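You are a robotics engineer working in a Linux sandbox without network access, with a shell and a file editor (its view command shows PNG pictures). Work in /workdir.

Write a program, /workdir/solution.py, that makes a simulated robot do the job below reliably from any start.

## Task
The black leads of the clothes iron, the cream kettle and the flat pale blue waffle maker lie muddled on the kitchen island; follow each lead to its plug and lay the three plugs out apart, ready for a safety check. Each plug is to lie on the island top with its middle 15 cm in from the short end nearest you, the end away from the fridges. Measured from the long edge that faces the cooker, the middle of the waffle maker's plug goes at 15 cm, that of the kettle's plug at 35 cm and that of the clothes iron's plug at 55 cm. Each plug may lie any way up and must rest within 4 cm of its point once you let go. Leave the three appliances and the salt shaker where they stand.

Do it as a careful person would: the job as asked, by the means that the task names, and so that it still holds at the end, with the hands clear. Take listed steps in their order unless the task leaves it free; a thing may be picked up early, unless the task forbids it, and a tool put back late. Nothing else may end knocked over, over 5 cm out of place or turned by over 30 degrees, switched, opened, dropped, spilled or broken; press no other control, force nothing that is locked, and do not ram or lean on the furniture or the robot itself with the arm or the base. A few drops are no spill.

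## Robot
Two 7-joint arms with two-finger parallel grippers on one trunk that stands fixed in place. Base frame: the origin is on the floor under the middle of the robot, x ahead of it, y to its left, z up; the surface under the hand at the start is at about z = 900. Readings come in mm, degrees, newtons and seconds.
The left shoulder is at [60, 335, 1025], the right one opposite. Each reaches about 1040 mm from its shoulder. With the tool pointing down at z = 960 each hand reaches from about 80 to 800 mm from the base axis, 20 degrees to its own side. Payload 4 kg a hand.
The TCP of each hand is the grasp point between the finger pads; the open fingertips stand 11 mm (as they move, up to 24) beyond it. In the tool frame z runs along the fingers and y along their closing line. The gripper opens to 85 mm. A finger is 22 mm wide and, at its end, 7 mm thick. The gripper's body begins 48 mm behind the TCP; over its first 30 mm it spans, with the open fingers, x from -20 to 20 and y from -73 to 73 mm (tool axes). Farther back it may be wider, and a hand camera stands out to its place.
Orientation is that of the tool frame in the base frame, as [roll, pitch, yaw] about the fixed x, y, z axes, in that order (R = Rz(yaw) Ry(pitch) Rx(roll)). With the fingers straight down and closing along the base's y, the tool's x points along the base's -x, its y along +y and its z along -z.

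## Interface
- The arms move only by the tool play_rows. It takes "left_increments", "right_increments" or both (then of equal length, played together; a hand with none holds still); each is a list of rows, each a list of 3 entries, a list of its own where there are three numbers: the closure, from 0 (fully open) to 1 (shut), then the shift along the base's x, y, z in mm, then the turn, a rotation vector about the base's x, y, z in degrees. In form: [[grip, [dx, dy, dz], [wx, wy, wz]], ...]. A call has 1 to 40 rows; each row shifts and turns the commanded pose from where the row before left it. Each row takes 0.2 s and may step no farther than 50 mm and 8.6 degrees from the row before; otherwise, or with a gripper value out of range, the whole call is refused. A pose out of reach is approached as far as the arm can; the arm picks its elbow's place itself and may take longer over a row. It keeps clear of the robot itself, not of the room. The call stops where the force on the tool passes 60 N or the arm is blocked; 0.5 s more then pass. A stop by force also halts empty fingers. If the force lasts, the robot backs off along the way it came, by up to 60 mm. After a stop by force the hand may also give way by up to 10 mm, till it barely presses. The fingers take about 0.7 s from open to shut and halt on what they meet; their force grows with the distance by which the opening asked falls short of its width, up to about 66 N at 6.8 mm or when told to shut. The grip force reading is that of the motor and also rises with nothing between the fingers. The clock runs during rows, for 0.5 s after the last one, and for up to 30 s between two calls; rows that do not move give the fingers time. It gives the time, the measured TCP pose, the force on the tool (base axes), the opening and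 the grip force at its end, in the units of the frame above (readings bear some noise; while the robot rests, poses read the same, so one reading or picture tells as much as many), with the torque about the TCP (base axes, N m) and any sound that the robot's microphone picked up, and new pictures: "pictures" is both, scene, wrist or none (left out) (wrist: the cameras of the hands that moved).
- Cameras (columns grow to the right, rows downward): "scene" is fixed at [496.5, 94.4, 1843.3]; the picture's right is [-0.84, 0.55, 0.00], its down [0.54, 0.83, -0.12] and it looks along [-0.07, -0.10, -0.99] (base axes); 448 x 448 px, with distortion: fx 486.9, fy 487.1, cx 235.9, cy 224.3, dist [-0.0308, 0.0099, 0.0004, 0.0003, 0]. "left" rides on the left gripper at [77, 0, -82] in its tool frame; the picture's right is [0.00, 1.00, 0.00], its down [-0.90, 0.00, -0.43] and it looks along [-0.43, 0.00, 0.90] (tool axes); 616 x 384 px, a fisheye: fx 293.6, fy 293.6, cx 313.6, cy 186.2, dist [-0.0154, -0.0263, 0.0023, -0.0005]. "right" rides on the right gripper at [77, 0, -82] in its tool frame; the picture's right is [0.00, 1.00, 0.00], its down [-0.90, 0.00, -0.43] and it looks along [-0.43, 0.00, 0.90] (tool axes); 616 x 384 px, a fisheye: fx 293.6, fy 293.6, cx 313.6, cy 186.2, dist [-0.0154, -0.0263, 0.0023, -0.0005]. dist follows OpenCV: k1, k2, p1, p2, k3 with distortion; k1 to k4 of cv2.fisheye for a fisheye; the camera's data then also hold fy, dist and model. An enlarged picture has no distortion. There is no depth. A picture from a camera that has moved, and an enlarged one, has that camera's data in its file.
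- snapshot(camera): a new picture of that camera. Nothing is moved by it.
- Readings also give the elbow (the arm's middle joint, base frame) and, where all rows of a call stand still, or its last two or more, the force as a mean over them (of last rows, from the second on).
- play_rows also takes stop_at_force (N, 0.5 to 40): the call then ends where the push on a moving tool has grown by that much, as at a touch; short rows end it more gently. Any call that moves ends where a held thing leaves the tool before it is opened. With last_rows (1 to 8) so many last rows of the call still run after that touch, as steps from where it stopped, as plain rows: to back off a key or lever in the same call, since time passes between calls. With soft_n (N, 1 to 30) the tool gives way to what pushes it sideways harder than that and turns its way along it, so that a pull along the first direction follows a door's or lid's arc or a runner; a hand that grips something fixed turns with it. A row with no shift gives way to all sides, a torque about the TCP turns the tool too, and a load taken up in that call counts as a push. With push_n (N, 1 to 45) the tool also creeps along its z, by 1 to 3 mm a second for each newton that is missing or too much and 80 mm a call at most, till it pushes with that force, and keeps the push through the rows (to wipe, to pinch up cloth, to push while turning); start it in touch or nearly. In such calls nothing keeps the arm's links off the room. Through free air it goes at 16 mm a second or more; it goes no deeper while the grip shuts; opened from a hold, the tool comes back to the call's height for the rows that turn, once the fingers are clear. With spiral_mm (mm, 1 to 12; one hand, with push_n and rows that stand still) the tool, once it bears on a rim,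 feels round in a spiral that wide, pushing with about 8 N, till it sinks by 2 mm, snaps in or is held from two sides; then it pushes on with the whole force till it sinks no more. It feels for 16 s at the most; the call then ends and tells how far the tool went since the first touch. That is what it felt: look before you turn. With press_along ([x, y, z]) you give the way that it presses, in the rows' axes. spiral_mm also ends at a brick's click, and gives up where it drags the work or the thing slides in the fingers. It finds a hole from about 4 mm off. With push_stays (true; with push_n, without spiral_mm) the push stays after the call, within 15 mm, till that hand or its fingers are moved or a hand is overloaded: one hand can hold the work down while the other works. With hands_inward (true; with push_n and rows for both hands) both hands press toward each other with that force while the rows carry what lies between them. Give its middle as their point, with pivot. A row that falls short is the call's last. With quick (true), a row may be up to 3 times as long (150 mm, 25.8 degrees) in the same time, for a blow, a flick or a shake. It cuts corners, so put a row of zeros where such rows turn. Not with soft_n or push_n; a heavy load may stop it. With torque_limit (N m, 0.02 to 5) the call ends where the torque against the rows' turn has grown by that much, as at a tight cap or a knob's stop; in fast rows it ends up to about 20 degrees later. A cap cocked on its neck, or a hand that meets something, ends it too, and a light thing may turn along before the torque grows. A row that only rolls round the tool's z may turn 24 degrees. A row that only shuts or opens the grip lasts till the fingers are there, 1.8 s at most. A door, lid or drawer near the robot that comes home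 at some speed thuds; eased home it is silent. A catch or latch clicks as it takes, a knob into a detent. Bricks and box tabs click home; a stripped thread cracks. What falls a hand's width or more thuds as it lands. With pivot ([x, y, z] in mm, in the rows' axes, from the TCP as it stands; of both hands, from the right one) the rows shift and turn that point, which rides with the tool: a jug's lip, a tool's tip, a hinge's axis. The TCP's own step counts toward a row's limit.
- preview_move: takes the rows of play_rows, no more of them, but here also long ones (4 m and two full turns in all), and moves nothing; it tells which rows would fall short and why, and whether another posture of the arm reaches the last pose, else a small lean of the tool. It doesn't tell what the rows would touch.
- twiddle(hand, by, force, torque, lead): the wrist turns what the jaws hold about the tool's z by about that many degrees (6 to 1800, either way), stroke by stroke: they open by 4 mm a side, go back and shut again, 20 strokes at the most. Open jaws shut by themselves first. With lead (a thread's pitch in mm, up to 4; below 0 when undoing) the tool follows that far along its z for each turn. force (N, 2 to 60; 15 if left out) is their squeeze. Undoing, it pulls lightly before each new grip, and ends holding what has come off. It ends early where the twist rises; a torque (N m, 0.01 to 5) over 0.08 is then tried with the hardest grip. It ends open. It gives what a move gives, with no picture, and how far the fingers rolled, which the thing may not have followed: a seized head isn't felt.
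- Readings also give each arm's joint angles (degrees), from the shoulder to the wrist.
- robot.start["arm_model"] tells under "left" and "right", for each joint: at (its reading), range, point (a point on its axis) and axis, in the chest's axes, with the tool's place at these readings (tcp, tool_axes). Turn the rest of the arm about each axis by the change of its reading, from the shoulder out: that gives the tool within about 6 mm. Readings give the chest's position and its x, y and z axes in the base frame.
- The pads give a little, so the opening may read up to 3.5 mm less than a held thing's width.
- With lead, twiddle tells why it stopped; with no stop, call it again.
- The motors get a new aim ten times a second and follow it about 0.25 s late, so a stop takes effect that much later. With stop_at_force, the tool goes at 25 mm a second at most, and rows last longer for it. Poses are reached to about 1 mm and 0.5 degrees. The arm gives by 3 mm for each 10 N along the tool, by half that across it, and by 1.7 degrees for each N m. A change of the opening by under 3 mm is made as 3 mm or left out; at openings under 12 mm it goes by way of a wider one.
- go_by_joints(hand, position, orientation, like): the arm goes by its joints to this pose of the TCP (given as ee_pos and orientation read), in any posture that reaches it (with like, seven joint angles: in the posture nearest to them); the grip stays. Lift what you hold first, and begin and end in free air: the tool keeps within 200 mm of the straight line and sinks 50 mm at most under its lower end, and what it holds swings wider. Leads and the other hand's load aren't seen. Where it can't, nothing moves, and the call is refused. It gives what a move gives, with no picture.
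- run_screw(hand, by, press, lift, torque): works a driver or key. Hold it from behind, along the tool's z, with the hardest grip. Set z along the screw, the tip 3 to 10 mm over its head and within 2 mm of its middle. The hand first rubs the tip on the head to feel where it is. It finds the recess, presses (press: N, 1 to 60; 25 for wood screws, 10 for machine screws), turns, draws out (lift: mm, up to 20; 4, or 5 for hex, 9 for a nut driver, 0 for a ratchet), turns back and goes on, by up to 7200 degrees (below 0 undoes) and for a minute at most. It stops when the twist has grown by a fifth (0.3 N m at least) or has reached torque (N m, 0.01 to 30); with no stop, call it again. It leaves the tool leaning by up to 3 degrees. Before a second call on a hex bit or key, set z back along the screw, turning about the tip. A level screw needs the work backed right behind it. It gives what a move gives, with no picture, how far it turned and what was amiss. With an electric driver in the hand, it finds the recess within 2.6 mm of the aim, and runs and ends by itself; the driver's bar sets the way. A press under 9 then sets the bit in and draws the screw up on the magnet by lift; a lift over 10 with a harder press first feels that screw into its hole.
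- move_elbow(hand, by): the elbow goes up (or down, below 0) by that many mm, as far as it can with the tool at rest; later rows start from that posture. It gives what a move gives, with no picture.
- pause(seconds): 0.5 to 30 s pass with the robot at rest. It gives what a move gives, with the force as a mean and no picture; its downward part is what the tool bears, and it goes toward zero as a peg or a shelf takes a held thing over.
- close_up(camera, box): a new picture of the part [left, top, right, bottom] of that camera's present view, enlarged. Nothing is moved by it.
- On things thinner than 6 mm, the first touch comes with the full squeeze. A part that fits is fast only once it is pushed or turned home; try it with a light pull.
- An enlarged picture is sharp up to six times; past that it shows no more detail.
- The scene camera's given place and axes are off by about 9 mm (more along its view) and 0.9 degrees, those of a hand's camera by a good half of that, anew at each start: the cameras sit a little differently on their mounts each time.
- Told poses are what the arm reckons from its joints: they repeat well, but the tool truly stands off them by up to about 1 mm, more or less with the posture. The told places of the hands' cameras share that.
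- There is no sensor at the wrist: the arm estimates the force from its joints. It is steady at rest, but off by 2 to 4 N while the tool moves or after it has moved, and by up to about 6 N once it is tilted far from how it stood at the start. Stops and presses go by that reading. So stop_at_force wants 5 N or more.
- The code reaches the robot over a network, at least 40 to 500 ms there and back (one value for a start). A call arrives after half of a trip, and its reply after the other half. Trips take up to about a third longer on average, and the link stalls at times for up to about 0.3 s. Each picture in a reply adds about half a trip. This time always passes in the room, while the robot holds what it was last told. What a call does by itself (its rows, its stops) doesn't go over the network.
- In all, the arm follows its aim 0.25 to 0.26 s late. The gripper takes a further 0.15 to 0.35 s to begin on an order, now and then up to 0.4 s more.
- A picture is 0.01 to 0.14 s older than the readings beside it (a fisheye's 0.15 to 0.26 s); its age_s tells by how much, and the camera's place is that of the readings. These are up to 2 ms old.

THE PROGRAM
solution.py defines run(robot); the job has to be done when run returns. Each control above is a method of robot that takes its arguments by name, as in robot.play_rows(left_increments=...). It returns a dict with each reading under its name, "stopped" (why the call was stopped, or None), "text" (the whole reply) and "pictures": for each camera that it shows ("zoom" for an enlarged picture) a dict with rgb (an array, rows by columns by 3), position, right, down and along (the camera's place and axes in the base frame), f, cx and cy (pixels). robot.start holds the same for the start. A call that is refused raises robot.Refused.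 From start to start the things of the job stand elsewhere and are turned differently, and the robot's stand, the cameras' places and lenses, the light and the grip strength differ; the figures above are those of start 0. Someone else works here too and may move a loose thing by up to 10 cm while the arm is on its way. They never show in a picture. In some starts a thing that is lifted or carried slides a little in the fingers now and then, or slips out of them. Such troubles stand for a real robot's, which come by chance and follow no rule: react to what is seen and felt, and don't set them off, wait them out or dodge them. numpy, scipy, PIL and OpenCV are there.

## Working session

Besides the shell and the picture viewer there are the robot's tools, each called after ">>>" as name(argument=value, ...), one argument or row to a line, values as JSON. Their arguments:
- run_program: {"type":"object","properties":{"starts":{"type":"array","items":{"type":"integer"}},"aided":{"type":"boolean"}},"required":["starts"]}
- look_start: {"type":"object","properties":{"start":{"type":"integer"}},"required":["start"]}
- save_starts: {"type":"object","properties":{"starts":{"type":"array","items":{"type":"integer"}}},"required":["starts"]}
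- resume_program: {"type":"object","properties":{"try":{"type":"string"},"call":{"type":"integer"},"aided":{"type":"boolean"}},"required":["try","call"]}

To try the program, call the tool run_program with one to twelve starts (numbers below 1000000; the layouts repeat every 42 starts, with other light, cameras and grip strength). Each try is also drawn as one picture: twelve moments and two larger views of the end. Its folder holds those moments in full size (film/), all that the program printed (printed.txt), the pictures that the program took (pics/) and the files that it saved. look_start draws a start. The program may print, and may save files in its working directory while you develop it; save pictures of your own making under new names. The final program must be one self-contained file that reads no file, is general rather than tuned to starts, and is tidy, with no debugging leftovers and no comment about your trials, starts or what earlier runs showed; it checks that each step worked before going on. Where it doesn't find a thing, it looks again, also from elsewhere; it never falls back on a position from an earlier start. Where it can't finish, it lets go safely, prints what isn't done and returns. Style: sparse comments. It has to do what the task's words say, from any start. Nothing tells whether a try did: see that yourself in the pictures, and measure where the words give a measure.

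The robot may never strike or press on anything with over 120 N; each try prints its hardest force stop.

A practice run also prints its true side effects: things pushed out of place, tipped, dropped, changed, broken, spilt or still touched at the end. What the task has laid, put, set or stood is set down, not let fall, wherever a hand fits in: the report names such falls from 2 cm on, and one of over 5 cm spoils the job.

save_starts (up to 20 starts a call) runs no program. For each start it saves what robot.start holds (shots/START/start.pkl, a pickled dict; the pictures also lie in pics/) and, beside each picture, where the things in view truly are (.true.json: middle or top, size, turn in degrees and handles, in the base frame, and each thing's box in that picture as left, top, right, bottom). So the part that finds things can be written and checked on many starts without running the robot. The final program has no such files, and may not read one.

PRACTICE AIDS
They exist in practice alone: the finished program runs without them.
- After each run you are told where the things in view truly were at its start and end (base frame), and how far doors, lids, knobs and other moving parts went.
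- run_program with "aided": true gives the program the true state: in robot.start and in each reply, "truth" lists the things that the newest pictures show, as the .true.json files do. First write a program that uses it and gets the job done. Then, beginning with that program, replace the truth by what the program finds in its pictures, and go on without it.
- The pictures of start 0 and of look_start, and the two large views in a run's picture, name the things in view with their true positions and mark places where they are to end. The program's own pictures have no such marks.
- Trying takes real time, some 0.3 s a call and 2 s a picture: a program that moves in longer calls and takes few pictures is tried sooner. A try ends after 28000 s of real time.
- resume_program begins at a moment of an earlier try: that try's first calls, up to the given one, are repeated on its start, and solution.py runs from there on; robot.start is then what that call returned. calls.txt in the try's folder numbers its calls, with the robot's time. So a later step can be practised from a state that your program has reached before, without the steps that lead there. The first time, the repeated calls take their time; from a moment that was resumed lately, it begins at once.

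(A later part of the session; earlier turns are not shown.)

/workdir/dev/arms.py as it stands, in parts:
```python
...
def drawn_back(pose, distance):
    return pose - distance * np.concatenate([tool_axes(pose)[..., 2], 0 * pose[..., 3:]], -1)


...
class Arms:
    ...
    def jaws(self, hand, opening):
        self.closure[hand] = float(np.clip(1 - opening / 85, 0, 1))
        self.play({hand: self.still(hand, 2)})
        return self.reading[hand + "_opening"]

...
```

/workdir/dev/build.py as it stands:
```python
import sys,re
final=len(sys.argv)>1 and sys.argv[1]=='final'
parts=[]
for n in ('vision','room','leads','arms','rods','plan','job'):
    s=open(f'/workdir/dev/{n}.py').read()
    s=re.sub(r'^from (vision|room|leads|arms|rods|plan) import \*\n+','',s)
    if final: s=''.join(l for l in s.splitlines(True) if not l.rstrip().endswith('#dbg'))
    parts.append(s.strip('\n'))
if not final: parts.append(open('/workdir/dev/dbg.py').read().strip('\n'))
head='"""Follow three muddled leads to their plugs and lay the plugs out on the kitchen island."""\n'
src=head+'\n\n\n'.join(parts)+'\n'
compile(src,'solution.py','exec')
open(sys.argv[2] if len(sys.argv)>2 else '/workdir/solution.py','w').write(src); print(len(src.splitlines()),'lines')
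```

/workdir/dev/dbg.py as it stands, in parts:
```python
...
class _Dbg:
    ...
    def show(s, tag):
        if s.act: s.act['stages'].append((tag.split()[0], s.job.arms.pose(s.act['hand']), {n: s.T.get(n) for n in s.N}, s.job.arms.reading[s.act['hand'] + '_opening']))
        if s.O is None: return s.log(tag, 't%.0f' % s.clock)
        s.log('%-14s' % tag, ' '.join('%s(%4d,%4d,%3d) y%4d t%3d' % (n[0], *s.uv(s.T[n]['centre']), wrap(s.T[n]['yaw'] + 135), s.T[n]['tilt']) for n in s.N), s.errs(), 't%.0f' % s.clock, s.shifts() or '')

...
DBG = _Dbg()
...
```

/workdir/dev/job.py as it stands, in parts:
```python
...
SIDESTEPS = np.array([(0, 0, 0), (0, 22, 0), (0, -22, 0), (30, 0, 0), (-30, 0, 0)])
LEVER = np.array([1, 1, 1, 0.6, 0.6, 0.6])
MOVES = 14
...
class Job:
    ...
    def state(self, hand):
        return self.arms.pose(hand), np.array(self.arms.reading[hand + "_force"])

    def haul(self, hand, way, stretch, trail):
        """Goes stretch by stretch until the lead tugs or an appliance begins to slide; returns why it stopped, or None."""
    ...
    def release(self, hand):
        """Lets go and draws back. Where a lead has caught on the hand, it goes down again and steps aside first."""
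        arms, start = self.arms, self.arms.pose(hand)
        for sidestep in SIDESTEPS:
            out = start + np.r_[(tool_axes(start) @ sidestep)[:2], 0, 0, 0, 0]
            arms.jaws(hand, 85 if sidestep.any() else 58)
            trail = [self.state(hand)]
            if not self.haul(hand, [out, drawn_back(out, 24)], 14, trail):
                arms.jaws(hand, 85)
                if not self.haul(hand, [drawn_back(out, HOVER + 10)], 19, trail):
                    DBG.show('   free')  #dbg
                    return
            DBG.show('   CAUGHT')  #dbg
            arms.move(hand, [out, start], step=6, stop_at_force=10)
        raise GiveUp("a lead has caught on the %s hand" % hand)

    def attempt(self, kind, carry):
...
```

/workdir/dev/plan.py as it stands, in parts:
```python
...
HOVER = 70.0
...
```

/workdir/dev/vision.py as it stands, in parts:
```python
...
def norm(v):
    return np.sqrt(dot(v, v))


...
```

```bash
cd /workdir/dev; export OMP_NUM_THREADS=1 OPENBLAS_NUM_THREADS=1; cat ../runs/020_start31/calls.txt | tail -30 | cut -c1-260; tail -25 /workdir/solution.py; python sheet.py 448 ../runs/020_start31/pics/178_scene.png ../runs/020_start31/pics/179_scene.png ../runs/020_start31/pics/181_scene.png ../runs/020_start31/pics/182_scene.png  ../runs/020_start31/pics/184_scene.png; cat sheet.py
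```

```text
131 418.6 s close_up
132 448.8 s snapshot
133 457.6 s play_rows
134 458.4 s play_rows
135 460.1 s play_rows
136 461.9 s play_rows
137 464.2 s play_rows
138 465.8 s play_rows
139 467.0 s play_rows
140 468.3 s play_rows
141 469.6 s play_rows
142 470.8 s play_rows
143 472.1 s play_rows
144 472.6 s play_rows
145 472.8 s snapshot
146 474.7 s play_rows
147 476.1 s play_rows
148 477.3 s play_rows
149 479.9 s play_rows
150 481.5 s play_rows
151 483.9 s play_rows
152 484.9 s play_rows
153 486.1 s play_rows
154 487.3 s play_rows
155 488.6 s play_rows
156 489.8 s play_rows
157 490.9 s play_rows
158 492.5 s play_rows
159 494.1 s play_rows
160 495.8 s play_rows
                ax = scene.island.axes.T @ p.axes; e = norm(scene.island.to_base([*scene.middle(k), 0])[:2] - s.T[n]['centre'][:2])
                msg += 'e%d y%d t%d/%d %s' % (e, wrap(bearing(ax[:, 0]) - s.T[n]['yaw']), np.degrees(np.arccos(ax[2, 2])), s.T[n]['tilt'], 'WRONG ' * int(e > 25))
        s.log('SURVEY %d margin %.0f' % (s.n, scene.margin), msg, 'strays', len(scene.strays))
        s.show('  truth')
        _pickle.dump(dict(pics=[dict(v.picture, cam=v.camera) for v in views], mounts=job.mounts, nudges=[v.nudge for v in views], O=s.O, K=job.kettle,
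                          island=(job.island.origin[:2], job.island.heading), T=dict(s.T), solid=scene.solid.data, outlets=tracer.outlets,
                          plugs=[p and vars(p) for p in scene.plugs], leads=scene.leads, strays=scene.strays, act=s.act), open('s%d.pkl' % s.n, 'wb'))
        s.n += 1; s.act = None

    def finish(s):
        s.show('FINAL')
        print(s.errs() if s.O is not None else '', 'surveys', s.n, {k: s.notes.count(k) for k in set(s.notes)}, s.shifts(), 't%.0f real %.0f' % (s.clock, _time.time() - s.t0))


DBG = _Dbg()
log = DBG.log


def run(robot):
    robot = DBG.wrap(robot); job = Job(robot); DBG.job = job
    d = _pickle.load(open("/workdir/runs/016_start31/s4.pkl", "rb")); job.island = isl = Island(*d["island"]); job.mounts = d["mounts"]
    job.scene = Scene(isl, d["solid"], isl.from_base(np.r_[d["K"], TOP])[:2], [None] * 3, d["leads"], d["strays"])
    job.watch = Watch(View(robot.snapshot(camera="scene")["pictures"]["scene"], "scene", job.mounts), job.scene.appliances())
    try: job.release("left")
    finally: print(open("log.txt").read())
import cv2,numpy as np,sys,glob
def sheet(files,out,H=384,W=1850):
    rows=[];cur=[];w=0
    for f in files:
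        im=cv2.imread(f) if isinstance(f,str) else f
        im=cv2.resize(im,(int(im.shape[1]*H/im.shape[0]),H),interpolation=cv2.INTER_AREA)
        if isinstance(f,str): cv2.putText(im,f.split('/')[-1][:-4],(3,15),0,0.5,(0,255,0),1)
        if w+im.shape[1]>W: rows.append(cur);cur=[];w=0
        cur.append(im);w+=im.shape[1]
    rows.append(cur)
    rows=[np.hstack(r) for r in rows]; W=max(r.shape[1] for r in rows)
    cv2.imwrite(out,np.vstack([np.pad(r,((0,0),(0,W-r.shape[1]),(0,0))) for r in rows]))
if __name__=='__main__':
    sheet(sys.argv[2:],'/workdir/view/a.png',int(sys.argv[1]))
```

View /workdir/view/a.png

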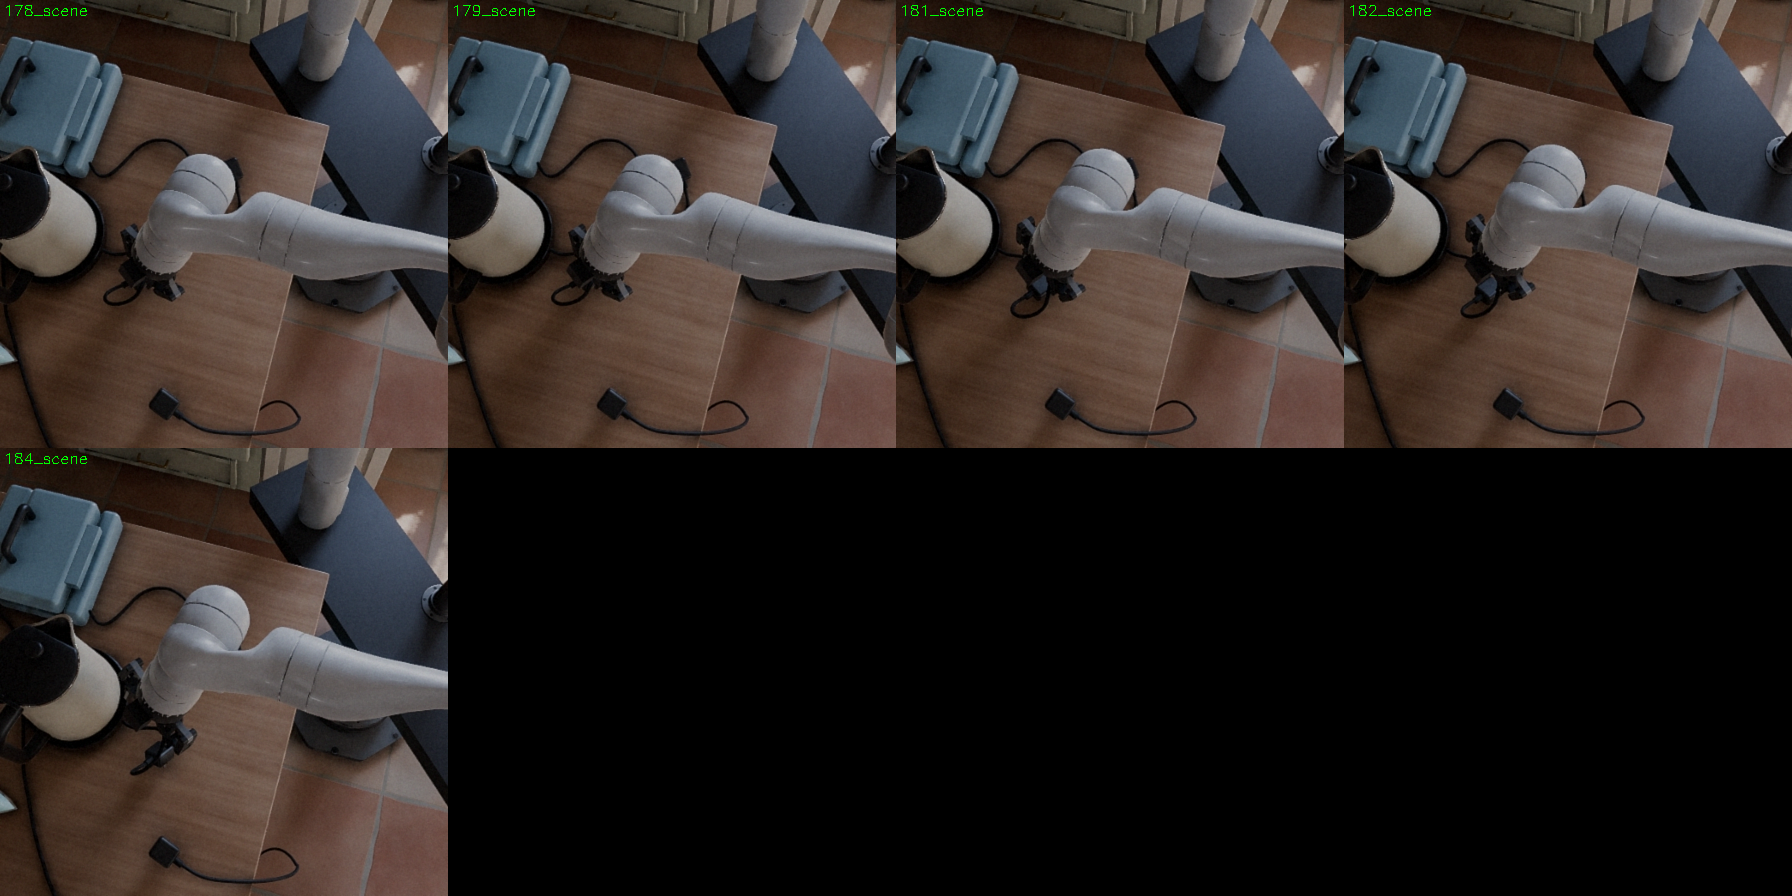

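```bash
cd /workdir/dev; cat ed.py; python - <<'E'
s=open('job.py').read()
old=s[s.index("            arms.jaws(hand, 85 if sidestep.any() else 58)"):s.index("            DBG.show('   CAUGHT')")]
new='''            arms.jaws(hand, 85 if sidestep.any() else 58)
            trail = [self.state(hand)]
            for back, opening in RETREAT:
                if opening > arms.reading[hand + "_opening"] + 3:
                    arms.jaws(hand, opening)
                if self.haul(hand, [drawn_back(out, back)], 7 if self.slides else 11, trail):
                    break
            else:
                DBG.show('   free %s' % [round(float(norm(f - trail[0][1]))) for _, f in trail])  #dbg
                return
'''
s=s.replace(old,new)
s=s.replace("LEVER = np","# Letting go, stage by stage: how far the hand draws back, and the opening of the jaws.\nRETREAT = ((0, 58), (21, 58), (28, 72), (35, 85), (HOVER + 8, 85))\nLEVER = np")
open('job.py','w').write(s)
E
grep -n "def release" -A24 job.py
```

```text
def sub(f,a,b):
    s=open(f).read(); assert s.count(a)==1,(f,a,s.count(a)); open(f,'w').write(s.replace(a,b))
def cut(f,a,b,new):
    s=open(f).read(); assert s.count(a)==1,(f,a,s.count(a)); i=s.index(a); j=s.index(b,i+1) if b else len(s); open(f,'w').write(s[:i]+new+s[j:])
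249:    def release(self, hand):
250-        """Lets go and draws back. Where a lead has caught on the hand, it goes down again and steps aside first."""
251-        arms, start = self.arms, self.arms.pose(hand)
252-        for sidestep in SIDESTEPS:
253-            out = start + np.r_[(tool_axes(start) @ sidestep)[:2], 0, 0, 0, 0]
254-            arms.jaws(hand, 85 if sidestep.any() else 58)
255-            trail = [self.state(hand)]
256-            for back, opening in RETREAT:
257-                if opening > arms.reading[hand + "_opening"] + 3:
258-                    arms.jaws(hand, opening)
259-                if self.haul(hand, [drawn_back(out, back)], 7 if self.slides else 11, trail):
260-                    break
261-            else:
262-                DBG.show('   free %s' % [round(float(norm(f - trail[0][1]))) for _, f in trail])  #dbg
263-                return
264-            DBG.show('   CAUGHT')  #dbg
265-            arms.move(hand, [out, start], step=6, stop_at_force=10)
266-        raise GiveUp("a lead has caught on the %s hand" % hand)
267-
268-    def attempt(self, kind, carry):
269-        """One carry from start to end; whether it went as planned."""
270-        load, grip, hand = carry.load, carry.grip, carry.grip.hand
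271-        DBG.act = dict(kind=kind, hand=hand, poses=carry.poses, width=grip.width, stages=[], swing=carry.swing, load=tuple(load))  #dbg
272-        DETAIL.clear()  #dbg
273-        self.watch = Watch(View(self.robot.snapshot(camera="scene")["pictures"]["scene"], "scene", self.mounts), self.scene.appliances())
```

```bash
cd /workdir/dev; python build.py; cat lg2.sh; df -h /workdir | tail -1
```

```text
1630 lines
#!/bin/bash
for r in "$@"; do echo "== $r"; python - /workdir/runs/$r/log.txt <<'PY'
import sys,re
o=''
for l in open(sys.argv[1]):
    l=re.sub(r' +',' ',l.strip()).replace('[ ','[').replace('( ','(')
    if l.startswith('SURVEY'):
        if o: print(o)
        m=re.findall(r'L(\d+) e(\d+) y(-?\d+)',l); o='S%s m%s %s'%(l.split()[1],l.split()[3],' '.join('L%s%s%s'%(a,'!e'+b if int(b)>6 else '','!y' if abs(int(c))>30 else '') for a,b,c in m))+(' MISSING' if 'MISSING' in l else '')
    elif l.startswith('truth') or l.startswith('FINAL'): o+=' '+re.search(r'\[[^\]]*\]',l).group(0).replace('.','')
    elif l.startswith('MOVE'): o+=' | '+' '.join(l.split()[1:3])+' '+re.search(r'effort (\[[^\]]*\])',l).group(1).replace('.','')
    elif l.startswith('cost'): o+=' c%s w%s'%(l.split()[1],re.search(r'width (\d+)',l).group(1))+' spin%.0f'%float(re.search(r'swing \[([^\]]*)',l).group(1).split()[4])
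    elif l.startswith('grip'): o+=' g'+l.split()[1]
    elif l.startswith('forces'): o+=' F%d'%max(eval(re.search(r'\[.*?\]',l).group(0)))+l[l.index(' tug'):].replace(' None','')[:22]
    elif l.startswith(('FAILED','SLIDE','OFF','CAUGHT')): o+=' '+l[:12]
    elif 'left the tool' in l: o+=' SLIP'
print(o)
PY
done
/dev/vda        252G  9.0G   73G  12% /
```

>>> run_program(
  starts=[31,17,37,28],
  aided=true,
)

```text
start 31: the program ran to its end; ended at 995 s after 386 calls; force stops 0; side effects: none; picture: runs/021_start31/film.png
truly, at the start (base frame, mm): waffle iron plug middle [567.0, -49.0, 921.0], turned 143.0 degrees; island top top [887.0, -329.0, 900.0], turned -45.0 degrees; kettle base plug middle [643.0, -69.0, 921.0], turned 71.0 degrees; iron plug middle [688.0, 30.0, 921.0], turned -157.0 degrees; waffle iron cord middle [577.0, -129.0, 922.0]; kettle base cord middle [665.0, -72.0, 948.0]; kettle lid middle [730.0, -188.0, 1115.0], turned to -0.0 degrees (shut 0.0, open 82.0); kettle middle [751.0, -169.0, 1014.0], turned 45.0 degrees; waffle iron lid middle [628.0, -402.0, 955.0], turned to -0.0 degrees (shut 0.0, open 100.0); kettle base middle [728.0, -191.0, 911.0], turned 45.0 degrees; waffle iron middle [635.0, -408.0, 931.0], turned 45.0 degrees
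truly, at the end (base frame, mm): waffle iron plug middle [410.0, -128.0, 920.0], turned -175.0 degrees; island top top [887.0, -329.0, 900.0], turned -45.0 degrees; kettle base plug middle [546.0, 21.0, 918.0], turned -162.0 degrees; iron plug middle [687.0, 153.0, 921.0], turned -151.0 degrees; waffle iron lid middle [628.0, -402.0, 955.0], turned to -0.0 degrees (shut 0.0, open 100.0); waffle iron middle [635.0, -408.0, 931.0], turned 45.0 degrees; waffle iron dial middle [758.0, -461.0, 931.0], turned to 0.0 degrees (shut 0.0, open 200.0); waffle iron cord middle [481.0, -186.0, 930.0]
truly, parts that move: kettle lid turns from 0 (shut) to 82 (open) degrees: -0 at the start, -0 to -0 on the way, -0 at the end; waffle iron lid turns from 0 (shut) to 100 (open) degrees: -0 at the start, -0 to -0 on the way, -0 at the end; waffle iron dial turns from 0 (shut) to 200 (open) degrees: 0 at the start, 0 to 0 on the way, 0 at the end; kettle switch turns from 0 (shut) to 14 (open) degrees: 0 at the start, 0 to 0 on the way, 0 at the end; iron heat dial turns from 0 (shut) to 270 (open) degrees: 0 at the start, 0 to 0 on the way, 0 at the end; right stool seat slides from 0 (shut) to 140 (open) mm: 135 at the start, 135 to 135 on the way, 135 at the end
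The three plugs lie at their points.
[ 6. 11.  2.] surveys 11 {'MOVE': 10, 'LEAD': 6} {} t995 real 2520

start 17: the program ran to its end; ended at 481 s after 169 calls; force stops 0; side effects: none; picture: runs/021_start17/film.png
truly, at the start (base frame, mm): waffle iron plug middle [476.0, -60.0, 921.0], turned -23.0 degrees; island top top [887.0, -329.0, 900.0], turned -45.0 degrees; kettle base plug middle [658.0, -77.0, 921.0], turned 173.0 degrees; iron plug middle [706.0, 96.0, 921.0], turned -105.0 degrees; waffle iron cord middle [479.0, -223.0, 912.0]; kettle base cord middle [639.0, -62.0, 951.0]; kettle lid middle [730.0, -188.0, 1115.0], turned to -0.0 degrees (shut 0.0, open 82.0); waffle iron lid middle [628.0, -402.0, 955.0], turned to -0.0 degrees (shut 0.0, open 100.0); kettle middle [751.0, -169.0, 1014.0], turned 45.0 degrees; waffle iron middle [635.0, -408.0, 931.0], turned 45.0 degrees; kettle base middle [728.0, -191.0, 911.0], turned 45.0 degrees; iron cord middle [746.0, 26.0, 851.0]
truly, at the end (base frame, mm): waffle iron plug middle [405.0, -130.0, 921.0], turned -27.0 degrees; island top top [887.0, -329.0, 900.0], turned -45.0 degrees; kettle base plug middle [529.0, 19.0, 925.0], turned -57.0 degrees; iron plug middle [682.0, 152.0, 921.0], turned -105.0 degrees; waffle iron lid middle [628.0, -402.0, 955.0], turned to -0.0 degrees (shut 0.0, open 100.0); waffle iron middle [635.0, -408.0, 931.0], turned 45.0 degrees; waffle iron cord middle [466.0, -263.0, 914.0]; waffle iron dial middle [758.0, -461.0, 931.0], turned to 0.0 degrees (shut 0.0, open 200.0)
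truly, parts that move: kettle lid turns from 0 (shut) to 82 (open) degrees: -0 at the start, -0 to -0 on the way, -0 at the end; waffle iron lid turns from 0 (shut) to 100 (open) degrees: -0 at the start, -0 to -0 on the way, -0 at the end; waffle iron dial turns from 0 (shut) to 200 (open) degrees: 0 at the start, 0 to 0 on the way, 0 at the end; kettle switch turns from 0 (shut) to 14 (open) degrees: 0 at the start, 0 to 0 on the way, 0 at the end; iron heat dial turns from 0 (shut) to 270 (open) degrees: 0 at the start, 0 to 0 on the way, 0 at the end; right stool seat slides from 0 (shut) to 140 (open) mm: 135 at the start, 135 to 135 on the way, 135 at the end
The three plugs lie at their points.
[ 2. 20.  6.] surveys 5 {'MOVE': 4, 'LEAD': 1} {} t480 real 1070

start 37: the program ran to its end; ended at 671 s after 263 calls; force stops 0; side effects: none; picture: runs/021_start37/film.png
truly, at the start (base frame, mm): waffle iron plug middle [571.0, -165.0, 921.0], turned 13.0 degrees; island top top [887.0, -329.0, 900.0], turned -45.0 degrees; kettle base plug middle [652.0, -54.0, 921.0], turned 171.0 degrees; iron plug middle [723.0, 16.0, 921.0], turned 177.0 degrees; waffle iron cord middle [562.0, -253.0, 947.0]; kettle base cord middle [639.0, -53.0, 954.0]; kettle lid middle [730.0, -188.0, 1115.0], turned to -0.0 degrees (shut 0.0, open 82.0); kettle middle [751.0, -169.0, 1014.0], turned 45.0 degrees; waffle iron lid middle [628.0, -402.0, 955.0], turned to -0.0 degrees (shut 0.0, open 100.0); kettle base middle [728.0, -191.0, 911.0], turned 45.0 degrees; waffle iron middle [635.0, -408.0, 931.0], turned 45.0 degrees
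truly, at the end (base frame, mm): waffle iron plug middle [417.0, -138.0, 921.0], turned 56.0 degrees; island top top [887.0, -329.0, 900.0], turned -45.0 degrees; kettle base plug middle [538.0, 39.0, 919.0], turned -81.0 degrees; iron plug middle [691.0, 153.0, 921.0], turned -173.0 degrees; waffle iron lid middle [628.0, -402.0, 955.0], turned to -0.0 degrees (shut 0.0, open 100.0); waffle iron middle [635.0, -408.0, 931.0], turned 45.0 degrees; waffle iron cord middle [516.0, -218.0, 936.0]; waffle iron dial middle [758.0, -461.0, 931.0], turned to 0.0 degrees (shut 0.0, open 200.0)
truly, parts that move: kettle lid turns from 0 (shut) to 82 (open) degrees: -0 at the start, -0 to -0 on the way, -0 at the end; waffle iron lid turns from 0 (shut) to 100 (open) degrees: -0 at the start, -0 to -0 on the way, -0 at the end; waffle iron dial turns from 0 (shut) to 200 (open) degrees: 0 at the start, 0 to 0 on the way, 0 at the end; kettle switch turns from 0 (shut) to 14 (open) degrees: 0 at the start, 0 to 0 on the way, 0 at the end; right stool seat slides from 0 (shut) to 140 (open) mm: 135 at the start, 135 to 135 on the way, 135 at the end; iron heat dial turns from 0 (shut) to 270 (open) degrees: 0 at the start, 0 to 0 on the way, 0 at the end
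The three plugs lie at their points.
[13. 31.  3.] surveys 7 {'MOVE': 6, 'LEAD': 1} {} t671 real 1488

start 28: the program ran to its end; ended at 533 s after 215 calls; force stops 0; side effects: none; picture: runs/021_start28/film.png
truly, at the start (base frame, mm): waffle iron plug middle [596.0, -153.0, 921.0], turned 131.0 degrees; island top top [958.0, -329.0, 900.0], turned -45.0 degrees; kettle base plug middle [714.0, -58.0, 921.0], turned -52.0 degrees; iron plug middle [735.0, 61.0, 921.0], turned 21.0 degrees; kettle base cord middle [657.0, -123.0, 921.0]; waffle iron cord middle [682.0, -143.0, 956.0]; kettle lid middle [801.0, -188.0, 1115.0], turned to -0.0 degrees (shut 0.0, open 82.0); waffle iron lid middle [699.0, -402.0, 955.0], turned to -0.0 degrees (shut 0.0, open 100.0); kettle middle [821.0, -169.0, 1014.0], turned 45.0 degrees; iron cord middle [790.0, -135.0, 916.0]; waffle iron middle [705.0, -408.0, 931.0], turned 45.0 degrees; kettle base middle [799.0, -191.0, 911.0], turned 45.0 degrees
truly, at the end (base frame, mm): waffle iron plug middle [492.0, -123.0, 921.0], turned 73.0 degrees; island top top [958.0, -329.0, 900.0], turned -45.0 degrees; kettle base plug middle [612.0, 20.0, 921.0], turned 27.0 degrees; iron plug middle [759.0, 151.0, 921.0], turned 22.0 degrees; waffle iron lid middle [699.0, -402.0, 955.0], turned to -0.0 degrees (shut 0.0, open 100.0); waffle iron middle [705.0, -408.0, 931.0], turned 45.0 degrees
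truly, parts that move: kettle lid turns from 0 (shut) to 82 (open) degrees: -0 at the start, -0 to -0 on the way, -0 at the end; waffle iron lid turns from 0 (shut) to 100 (open) degrees: -0 at the start, -0 to -0 on the way, -0 at the end; kettle switch turns from 0 (shut) to 14 (open) degrees: 0 at the start, 0 to 0 on the way, 0 at the end; right stool seat slides from 0 (shut) to 140 (open) mm: 135 at the start, 135 to 135 on the way, 135 at the end; iron heat dial turns from 0 (shut) to 270 (open) degrees: 0 at the start, 0 to 0 on the way, 0 at the end
The three plugs lie at their points.
[18. 12.  0.] surveys 6 {'MOVE': 5, 'left the tool': 1, 'FAILED': 1} {} t533 real 1217
```

```bash
cd /workdir/dev; ./lg2.sh 021_start31 021_start17 021_start37 021_start28; grep -h "free" ../runs/021_*/log.txt | sed 's/ w(.*//' 
```

```text
== 021_start31
S0 m83 L450 L330 L220 [181 124 121] | I home [6 69 3] c4 w36 spin0 g36.4 F3 tug 0.0
S1 m144 L450 L325 L130 [181 124 2] | K LEAD [5 63 -1] c182 w7 spin45 g4.4 F2 tug 2.4
S2 m217 L455 L335 L130 [144 130 2] | K LEAD [64 34 -1] c257 w7 spin45 g4.0 F2 tug 7.6
S3 m252 L450 L320 L130 [144 152 2] | K LEAD [60 30 -1] c238 w7 spin45 g4.4 F5 tug 12.3
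S4 m265 L455 L315 L130 [144 143 2] | K home [67 3 -1] c226 w36 spin90 g37.2 F5 tug 6.2
S5 m249 L450 L325 L130 [136 49 2] | K home [61 8 -1] c186 w36 spin-5 g36.0 F5 tug 8.2
S6 m266 L455 L325 L130 [135 11 2] | W LEAD [86 -1 -1] c122 w7 spin45 g4.4 F4 tug 5.7
S7 m267 L450 L325 L130 [100 11 2] | W LEAD [45 -1 -1] c50 w7 spin45 g4.4 F2 tug 3.3
S8 m240 L450!y L320 L130 [48 11 2] | W LEAD [64 -1 -1] c87 w7 spin-45 g4.0 F4 tug 6.5
S9 m259 L450 L325 L130 [40 11 2] | W home [0 -1 -1] c54 w36 spin-90 g36.0 F3 tug 3.1
S10 m262 L450 L325 L130 [6 11 2] [6 11 2]
== 021_start17
S0 m165 L455 L325 L200 [101 141 58] | I home [6 37 2] c3 w36 spin0 g36.0 F2 tug 0.0
S1 m275 L450 L325 L140 [101 141 6] | W home [4 35 -1] c122 w36 spin-6 g38.0 F5 tug 1.8
S2 m277 L450 L330 L140 [2 141 6] | K LEAD [-1 36 -1] c114 w7 spin45 g4.0 F3 tug 7.0
S3 m250 L455 L325 L140 [2 118 6] | K home [-1 28 -1] c56 w23 spin218 g24.0 F5 tug 2.9
S4 m260 L455 L325 L140 [2 20 6] [2 20 6]
== 021_start37
S0 m176 L455 L325 L270 [169 123 140] | W home [2 40 8] c141 w36 spin50 g36.5 F3 tug 4.0
S1 m241 L450 L315 L270 [101 123 140] | W home [0 40 8] c159 w36 spin61 g35.8 F4 tug 5.3
S2 m239 L450 L320 L270 [109 123 140] | W home [0 37 8] c172 w36 spin15 g35.8 F3 tug 7.2
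S3 m272 L450 L315 L270 [13 123 140] | I home [-1 45 6] c8 w36 spin0 g35.8 F5 tug 0.0
S4 m270 L445 L320 L140 [13 123 3] | K LEAD [-1 39 -1] c133 w7 spin45 g4.5 F4 tug 8.2
S5 m256 L445 L315 L140 [13 109 3] | K home [-1 31 -1] c84 w11 spin205 g9.9 F2 tug 1.9
S6 m243 L450 L320 L140 [13 31 3] [13 31 3]
== 021_start28
S0 m70 L445 L330 L700 [121 118 93] | W home [0 19 3] c113 w36 spin-104 g36.5 F3 tug 7.5
S1 m187 L445 L325 L695 [16 118 93] | I home [-1 19 3] c6 w36 spin0 g36.0 F4 tug 0.0
S2 m198 L450 L315 L1325 [55 118 1] | W home [0 17 -1] c95 w36 spin-69 g36.0 SLIP F3 tug 2.0 stopped in ro FAILED carry
S3 m167 L445 L315 L1320 [58 118 1] | W home [21 21 -1] c116 w36 spin-54 g36.0 F4 tug 2.0
S4 m240 L445 L315 L1320 [12 118 1] | K home [-1 20 -1] c71 w36 spin116 g36.0 F4 tug 4.4
S5 m234 L445 L310 L1320 [18 12 0] [18 12 0]
   free [0, 2, 4, 4, 3, 3, 4, 4, 4, 3]
   free [0, 1, 2, 3, 3, 1, 2, 3, 2, 2]
   free [0, 1, 2, 3, 3, 2, 3, 4, 3, 2]
   free [0, 0, 2, 4, 3, 2, 1, 3, 3, 4]
   free [0, 0, 1, 1, 1, 1, 1, 1, 1, 1]
   free [0, 0, 1, 3, 2, 2, 2, 2, 1, 2]
   free [0, 0, 2, 2, 2, 1, 1, 1, 1, 1]
   free [0, 0, 2, 2, 1, 1, 2, 2, 2, 1]
   free [0, 0, 2, 2, 2, 2, 1, 2, 3, 2]
   free [0, 0, 1, 2, 2, 2, 0, 1, 1, 2]
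   free [0, 0, 1, 2, 1, 1, 2, 2, 3, 2]
   free [0, 3, 2, 2, 2, 2, 2, 3, 3, 3]
   free [0, 1, 1, 1, 1, 1, 1, 2, 3, 2, 1]
   free [0, 0, 3, 3, 3, 3, 3, 4, 5, 6]
   free [0, 0, 2, 2, 3, 4, 3, 3, 3, 4]
   free [0, 0, 1, 2, 3, 3, 2, 1, 1, 1]
   free [0, 1, 2, 2, 1, 1, 1, 1, 2, 1]
   free [0, 1, 2, 3, 2, 3, 3, 3, 3, 4]
   free [0, 0, 2, 1, 1, 0, 1, 1, 1, 1]
   free [0, 0, 2, 1, 2, 2, 1, 2, 0, 2]
   free [0, 0, 1, 2, 2, 1, 2, 2, 1, 2]
   free [0, 0, 2, 2, 1, 2, 2, 1, 3, 1]
   free [0, 0, 3, 2, 1, 4, 3, 3, 3, 2]
   free [0, 1, 2, 1, 2, 3, 2, 2, 2, 2]
   free [0, 1, 1, 2, 2, 2, 2, 2, 1, 1, 1]
```

>>> run_program(
  starts=[78,80,81,82,83,43,44,45],
  aided=true,
)

```text
start 78: the program ran to its end; ended at 367 s after 127 calls; force stops 0; side effects: none; picture: runs/022_start78/film.png
truly, at the start (base frame, mm): waffle iron plug middle [558.0, -181.0, 921.0], turned 124.0 degrees; island top top [887.0, -329.0, 900.0], turned -45.0 degrees; kettle base plug middle [596.0, 9.0, 921.0], turned 6.0 degrees; iron plug middle [675.0, 72.0, 921.0], turned 54.0 degrees; kettle base cord middle [588.0, -116.0, 921.0]; kettle lid middle [730.0, -188.0, 1115.0], turned to -0.0 degrees (shut 0.0, open 82.0); waffle iron cord middle [647.0, -137.0, 920.0]; waffle iron lid middle [628.0, -402.0, 955.0], turned to -0.0 degrees (shut 0.0, open 100.0)
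truly, at the end (base frame, mm): waffle iron plug middle [407.0, -122.0, 921.0], turned 105.0 degrees; island top top [887.0, -329.0, 900.0], turned -45.0 degrees; kettle base plug middle [551.0, 21.0, 922.0], turned 42.0 degrees; iron plug middle [691.0, 150.0, 921.0], turned 37.0 degrees; waffle iron lid middle [628.0, -402.0, 955.0], turned to -0.0 degrees (shut 0.0, open 100.0); waffle iron middle [635.0, -408.0, 931.0], turned 45.0 degrees; waffle iron dial middle [758.0, -461.0, 931.0], turned to 0.0 degrees (shut 0.0, open 200.0)
truly, parts that move: kettle lid turns from 0 (shut) to 82 (open) degrees: -0 at the start, -0 to -0 on the way, -0 at the end; waffle iron lid turns from 0 (shut) to 100 (open) degrees: -0 at the start, -0 to -0 on the way, -0 at the end; waffle iron dial turns from 0 (shut) to 200 (open) degrees: 0 at the start, 0 to 0 on the way, 0 at the end; kettle switch turns from 0 (shut) to 14 (open) degrees: 0 at the start, 0 to 0 on the way, 0 at the end; iron heat dial turns from 0 (shut) to 270 (open) degrees: 0 at the start, 0 to 0 on the way, 0 at the end; right stool seat slides from 0 (shut) to 140 (open) mm: 135 at the start, 135 to 135 on the way, 135 at the end
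The three plugs lie at their points.
[10. 12.  3.] surveys 4 {'MOVE': 3} {} t367 real 932

start 80: the program ran to its end; ended at 395 s after 143 calls; force stops 0; side effects: none; picture: runs/022_start80/film.png
truly, at the start (base frame, mm): waffle iron plug middle [609.0, -223.0, 921.0], turned -137.0 degrees; island top top [958.0, -329.0, 900.0], turned -45.0 degrees; kettle base plug middle [596.0, -50.0, 921.0], turned -2.0 degrees; iron plug middle [736.0, -11.0, 921.0], turned -89.0 degrees; waffle iron cord middle [646.0, -144.0, 925.0]; kettle base cord middle [642.0, -154.0, 912.0]
truly, at the end (base frame, mm): waffle iron plug middle [478.0, -119.0, 919.0], turned 89.0 degrees; island top top [958.0, -329.0, 900.0], turned -45.0 degrees; kettle base plug middle [621.0, 12.0, 921.0], turned -24.0 degrees; iron plug middle [753.0, 151.0, 921.0], turned -89.0 degrees; waffle iron lid middle [699.0, -402.0, 955.0], turned to -0.0 degrees (shut 0.0, open 100.0); waffle iron middle [705.0, -408.0, 931.0], turned 45.0 degrees
truly, parts that move: waffle iron lid turns from 0 (shut) to 100 (open) degrees: -0 at the start, -0 to -0 on the way, -0 at the end; kettle lid turns from 0 (shut) to 82 (open) degrees: -0 at the start, -0 to -0 on the way, -0 at the end; waffle iron dial turns from 0 (shut) to 200 (open) degrees: 0 at the start, 0 to 0 on the way, 0 at the end; kettle switch turns from 0 (shut) to 14 (open) degrees: 0 at the start, 0 to 0 on the way, 0 at the end; iron heat dial turns from 0 (shut) to 270 (open) degrees: 0 at the start, 0 to 0 on the way, 0 at the end; right stool seat slides from 0 (shut) to 140 (open) mm: 135 at the start, 135 to 135 on the way, 135 at the end
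The three plugs lie at their points.
[13.  4.  6.] surveys 4 {'MOVE': 3} {} t394 real 970

start 81: the program ran to its end; ended at 569 s after 181 calls; force stops 0; side effects: none; picture: runs/022_start81/film.png
truly, at the start (base frame, mm): waffle iron plug middle [538.0, -26.0, 921.0], turned 59.0 degrees; island top top [887.0, -329.0, 900.0], turned -45.0 degrees; kettle base plug middle [610.0, -6.0, 921.0], turned -126.0 degrees; iron plug middle [702.0, 71.0, 921.0], turned 137.0 degrees; kettle base cord middle [567.0, -58.0, 929.0]; kettle lid middle [730.0, -188.0, 1115.0], turned to -0.0 degrees (shut 0.0, open 82.0); waffle iron cord middle [646.0, -113.0, 918.0]; kettle middle [751.0, -169.0, 1014.0], turned 45.0 degrees; kettle base middle [728.0, -191.0, 911.0], turned 45.0 degrees; waffle iron lid middle [628.0, -402.0, 955.0], turned to -0.0 degrees (shut 0.0, open 100.0); waffle iron middle [635.0, -408.0, 931.0], turned 45.0 degrees
truly, at the end (base frame, mm): waffle iron plug middle [399.0, -132.0, 921.0], turned 92.0 degrees; island top top [887.0, -329.0, 900.0], turned -45.0 degrees; kettle base plug middle [552.0, 17.0, 919.0], turned -73.0 degrees; iron plug middle [693.0, 151.0, 921.0], turned 137.0 degrees; waffle iron lid middle [628.0, -402.0, 955.0], turned to -0.0 degrees (shut 0.0, open 100.0); waffle iron middle [635.0, -408.0, 931.0], turned 45.0 degrees; waffle iron dial middle [758.0, -461.0, 931.0], turned to 0.0 degrees (shut 0.0, open 200.0)
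truly, parts that move: kettle lid turns from 0 (shut) to 82 (open) degrees: -0 at the start, -0 to -0 on the way, -0 at the end; waffle iron lid turns from 0 (shut) to 100 (open) degrees: -0 at the start, -0 to -0 on the way, -0 at the end; waffle iron dial turns from 0 (shut) to 200 (open) degrees: 0 at the start, 0 to 0 on the way, 0 at the end; kettle switch turns from 0 (shut) to 14 (open) degrees: 0 at the start, 0 to 0 on the way, 0 at the end; right stool seat slides from 0 (shut) to 140 (open) mm: 135 at the start, 135 to 135 on the way, 135 at the end; iron heat dial turns from 0 (shut) to 270 (open) degrees: 0 at the start, 0 to 0 on the way, 0 at the end
The three plugs lie at their points.
[6. 9. 5.] surveys 5 {'MOVE': 4} {} t568 real 1409

start 82: the program ran to its end; ended at 386 s after 140 calls; force stops 0; side effects: none; picture: runs/022_start82/film.png
truly, at the start (base frame, mm): waffle iron plug middle [605.0, 38.0, 921.0], turned -63.0 degrees; island top top [958.0, -258.0, 900.0], turned -45.0 degrees; kettle base plug middle [670.0, 102.0, 921.0], turned 56.0 degrees; iron plug middle [773.0, 150.0, 921.0], turned -22.0 degrees; waffle iron cord middle [558.0, -107.0, 912.0]; kettle base cord middle [680.0, -9.0, 914.0]; kettle lid middle [801.0, -117.0, 1115.0], turned to -0.0 degrees (shut 0.0, open 82.0)
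truly, at the end (base frame, mm): waffle iron plug middle [484.0, -52.0, 921.0], turned -34.0 degrees; kettle base plug middle [614.0, 79.0, 921.0], turned 86.0 degrees; iron plug middle [755.0, 233.0, 923.0], turned -44.0 degrees; waffle iron lid middle [699.0, -331.0, 955.0], turned to -0.0 degrees (shut 0.0, open 100.0); waffle iron middle [705.0, -338.0, 931.0], turned 45.0 degrees; waffle iron cord middle [532.0, -185.0, 912.0]
truly, parts that move: kettle lid turns from 0 (shut) to 82 (open) degrees: -0 at the start, -0 to -0 on the way, -0 at the end; waffle iron lid turns from 0 (shut) to 100 (open) degrees: -0 at the start, -0 to -0 on the way, -0 at the end; waffle iron dial turns from 0 (shut) to 200 (open) degrees: 0 at the start, 0 to 0 on the way, 0 at the end; kettle switch turns from 0 (shut) to 14 (open) degrees: 0 at the start, 0 to 0 on the way, 0 at the end; right stool seat slides from 0 (shut) to 140 (open) mm: 135 at the start, 135 to 135 on the way, 135 at the end; iron heat dial turns from 0 (shut) to 270 (open) degrees: 0 at the start, 0 to 0 on the way, 0 at the end
The three plugs lie at their points.
[12.  4. 12.] surveys 5 {'MISSING': 1, 'MOVE': 3} {} t386 real 882

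start 83: the program ran to its end; ended at 584 s after 212 calls; force stops 0; side effects: none; picture: runs/022_start83/film.png
truly, at the start (base frame, mm): waffle iron plug middle [535.0, -103.0, 921.0], turned 47.0 degrees; island top top [923.0, -293.0, 900.0], turned -45.0 degrees; kettle base plug middle [552.0, -2.0, 921.0], turned 86.0 degrees; iron plug middle [650.0, 85.0, 920.0], turned 110.0 degrees; kettle base cord middle [661.0, 3.0, 916.0]; waffle iron cord middle [646.0, -109.0, 919.0]; kettle lid middle [766.0, -153.0, 1115.0], turned to -0.0 degrees (shut 0.0, open 82.0); waffle iron lid middle [664.0, -367.0, 955.0], turned to -0.0 degrees (shut 0.0, open 100.0); iron cord middle [763.0, 71.0, 855.0]
truly, at the end (base frame, mm): waffle iron plug middle [434.0, -94.0, 920.0], turned 25.0 degrees; kettle base plug middle [575.0, 51.0, 921.0], turned 35.0 degrees; iron plug middle [730.0, 192.0, 919.0], turned 134.0 degrees; waffle iron lid middle [664.0, -367.0, 955.0], turned to -0.0 degrees (shut 0.0, open 100.0); waffle iron middle [670.0, -373.0, 931.0], turned 45.0 degrees; waffle iron dial middle [793.0, -425.0, 931.0], turned to 0.0 degrees (shut 0.0, open 200.0)
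truly, parts that move: kettle lid turns from 0 (shut) to 82 (open) degrees: -0 at the start, -0 to -0 on the way, -0 at the end; waffle iron lid turns from 0 (shut) to 100 (open) degrees: -0 at the start, -0 to -0 on the way, -0 at the end; waffle iron dial turns from 0 (shut) to 200 (open) degrees: 0 at the start, 0 to 0 on the way, 0 at the end; kettle switch turns from 0 (shut) to 14 (open) degrees: 0 at the start, 0 to 0 on the way, 0 at the end; right stool seat slides from 0 (shut) to 140 (open) mm: 135 at the start, 135 to 135 on the way, 135 at the end; iron heat dial turns from 0 (shut) to 270 (open) degrees: 0 at the start, 0 to 0 on the way, 0 at the end
The three plugs lie at their points.
[8. 9. 7.] surveys 7 {'WRONG': 1, 'MOVE': 5} {} t584 real 1450

start 43: the program ran to its end; ended at 412 s after 129 calls; force stops 0; side effects: none; picture: runs/022_start43/film.png
truly, at the start (base frame, mm): waffle iron plug middle [523.0, -121.0, 920.0], turned -15.0 degrees; island top top [923.0, -293.0, 900.0], turned -45.0 degrees; kettle base plug middle [595.0, -37.0, 921.0], turned -40.0 degrees; iron plug middle [673.0, 75.0, 921.0], turned 10.0 degrees; waffle iron cord middle [528.0, -165.0, 922.0]; kettle base cord middle [609.0, -123.0, 912.0]; kettle lid middle [766.0, -153.0, 1115.0], turned to -0.0 degrees (shut 0.0, open 82.0); waffle iron lid middle [664.0, -367.0, 955.0], turned to -0.0 degrees (shut 0.0, open 100.0); iron cord middle [722.0, -78.0, 918.0]; kettle middle [786.0, -133.0, 1014.0], turned 45.0 degrees; waffle iron middle [670.0, -373.0, 931.0], turned 45.0 degrees; kettle base middle [764.0, -156.0, 911.0], turned 45.0 degrees
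truly, at the end (base frame, mm): waffle iron plug middle [426.0, -87.0, 920.0], turned 52.0 degrees; island top top [923.0, -293.0, 900.0], turned -45.0 degrees; kettle base plug middle [584.0, 52.0, 921.0], turned 3.0 degrees; iron plug middle [725.0, 182.0, 920.0], turned 9.0 degrees; waffle iron lid middle [664.0, -367.0, 955.0], turned to -0.0 degrees (shut 0.0, open 100.0); waffle iron middle [670.0, -373.0, 931.0], turned 45.0 degrees; waffle iron dial middle [793.0, -425.0, 931.0], turned to 0.0 degrees (shut 0.0, open 200.0); waffle iron cord middle [521.0, -161.0, 917.0]
truly, parts that move: kettle lid turns from 0 (shut) to 82 (open) degrees: -0 at the start, -0 to -0 on the way, -0 at the end; waffle iron lid turns from 0 (shut) to 100 (open) degrees: -0 at the start, -0 to -0 on the way, -0 at the end; waffle iron dial turns from 0 (shut) to 200 (open) degrees: 0 at the start, 0 to 0 on the way, 0 at the end; kettle switch turns from 0 (shut) to 14 (open) degrees: 0 at the start, 0 to 0 on the way, 0 at the end; iron heat dial turns from 0 (shut) to 270 (open) degrees: 0 at the start, 0 to 0 on the way, 0 at the end; right stool seat slides from 0 (shut) to 140 (open) mm: 135 at the start, 135 to 135 on the way, 135 at the end
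The three plugs lie at their points.
[18.  6.  5.] surveys 4 {'MOVE': 3} {} t412 real 1006

start 44: the program ran to its end; ended at 490 s after 184 calls; force stops 0; side effects: none; picture: runs/022_start44/film.png
truly, at the start (base frame, mm): waffle iron plug middle [570.0, -161.0, 921.0], turned -124.0 degrees; island top top [887.0, -329.0, 900.0], turned -45.0 degrees; kettle base plug middle [663.0, -1.0, 921.0], turned -89.0 degrees; iron plug middle [718.0, 72.0, 921.0], turned 127.0 degrees; waffle iron cord middle [506.0, -165.0, 919.0]; kettle base cord middle [581.0, -67.0, 911.0]; kettle lid middle [730.0, -188.0, 1115.0], turned to -0.0 degrees (shut 0.0, open 82.0); waffle iron lid middle [628.0, -402.0, 955.0], turned to -0.0 degrees (shut 0.0, open 100.0)
truly, at the end (base frame, mm): waffle iron plug middle [407.0, -132.0, 918.0], turned 88.0 degrees; island top top [887.0, -329.0, 900.0], turned -45.0 degrees; kettle base plug middle [539.0, 29.0, 919.0], turned 15.0 degrees; iron plug middle [688.0, 153.0, 921.0], turned 126.0 degrees; waffle iron lid middle [628.0, -402.0, 955.0], turned to -0.0 degrees (shut 0.0, open 100.0); waffle iron middle [635.0, -408.0, 931.0], turned 45.0 degrees; waffle iron dial middle [758.0, -461.0, 931.0], turned to 0.0 degrees (shut 0.0, open 200.0); waffle iron cord middle [521.0, -148.0, 932.0]
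truly, parts that move: kettle lid turns from 0 (shut) to 82 (open) degrees: -0 at the start, -0 to -0 on the way, -0 at the end; waffle iron lid turns from 0 (shut) to 100 (open) degrees: -0 at the start, -0 to -0 on the way, -0 at the end; waffle iron dial turns from 0 (shut) to 200 (open) degrees: 0 at the start, 0 to 0 on the way, 0 at the end; kettle switch turns from 0 (shut) to 14 (open) degrees: 0 at the start, 0 to 0 on the way, 0 at the end; right stool seat slides from 0 (shut) to 140 (open) mm: 135 at the start, 135 to 135 on the way, 135 at the end; iron heat dial turns from 0 (shut) to 270 (open) degrees: 0 at the start, 0 to 0 on the way, 0 at the end
The three plugs lie at their points.
[ 2. 21.  2.] surveys 5 {'MOVE': 4} {} t490 real 1193

start 45: the program ran to its end; ended at 413 s after 129 calls; force stops 0; side effects: none; picture: runs/022_start45/film.png
truly, at the start (base frame, mm): waffle iron plug middle [560.0, -20.0, 921.0], turned -114.0 degrees; island top top [958.0, -258.0, 900.0], turned -45.0 degrees; kettle base plug middle [640.0, 13.0, 921.0], turned -51.0 degrees; iron plug middle [763.0, 125.0, 921.0], turned -58.0 degrees; waffle iron cord middle [541.0, -108.0, 910.0]; kettle base cord middle [634.0, -71.0, 912.0]
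truly, at the end (base frame, mm): waffle iron plug middle [472.0, -60.0, 921.0], turned -72.0 degrees; kettle base plug middle [626.0, 104.0, 921.0], turned -19.0 degrees; iron plug middle [754.0, 218.0, 920.0], turned -49.0 degrees; waffle iron lid middle [699.0, -331.0, 955.0], turned to -0.0 degrees (shut 0.0, open 100.0); waffle iron middle [705.0, -338.0, 931.0], turned 45.0 degrees; waffle iron cord middle [517.0, -163.0, 910.0]
truly, parts that move: waffle iron lid turns from 0 (shut) to 100 (open) degrees: -0 at the start, -0 to -0 on the way, -0 at the end; kettle lid turns from 0 (shut) to 82 (open) degrees: -0 at the start, -0 to -0 on the way, -0 at the end; kettle switch turns from 0 (shut) to 14 (open) degrees: 0 at the start, 0 to 0 on the way, 0 at the end; right stool seat slides from 0 (shut) to 140 (open) mm: 135 at the start, 135 to 135 on the way, 135 at the end; iron heat dial turns from 0 (shut) to 270 (open) degrees: 0 at the start, 0 to 0 on the way, 0 at the end; waffle iron dial turns from 0 (shut) to 200 (open) degrees: 0 at the start, 0 to 0 on the way, 0 at the end
The three plugs lie at their points.
[ 5. 25.  7.] surveys 4 {'MOVE': 3} {} t412 real 1042
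```

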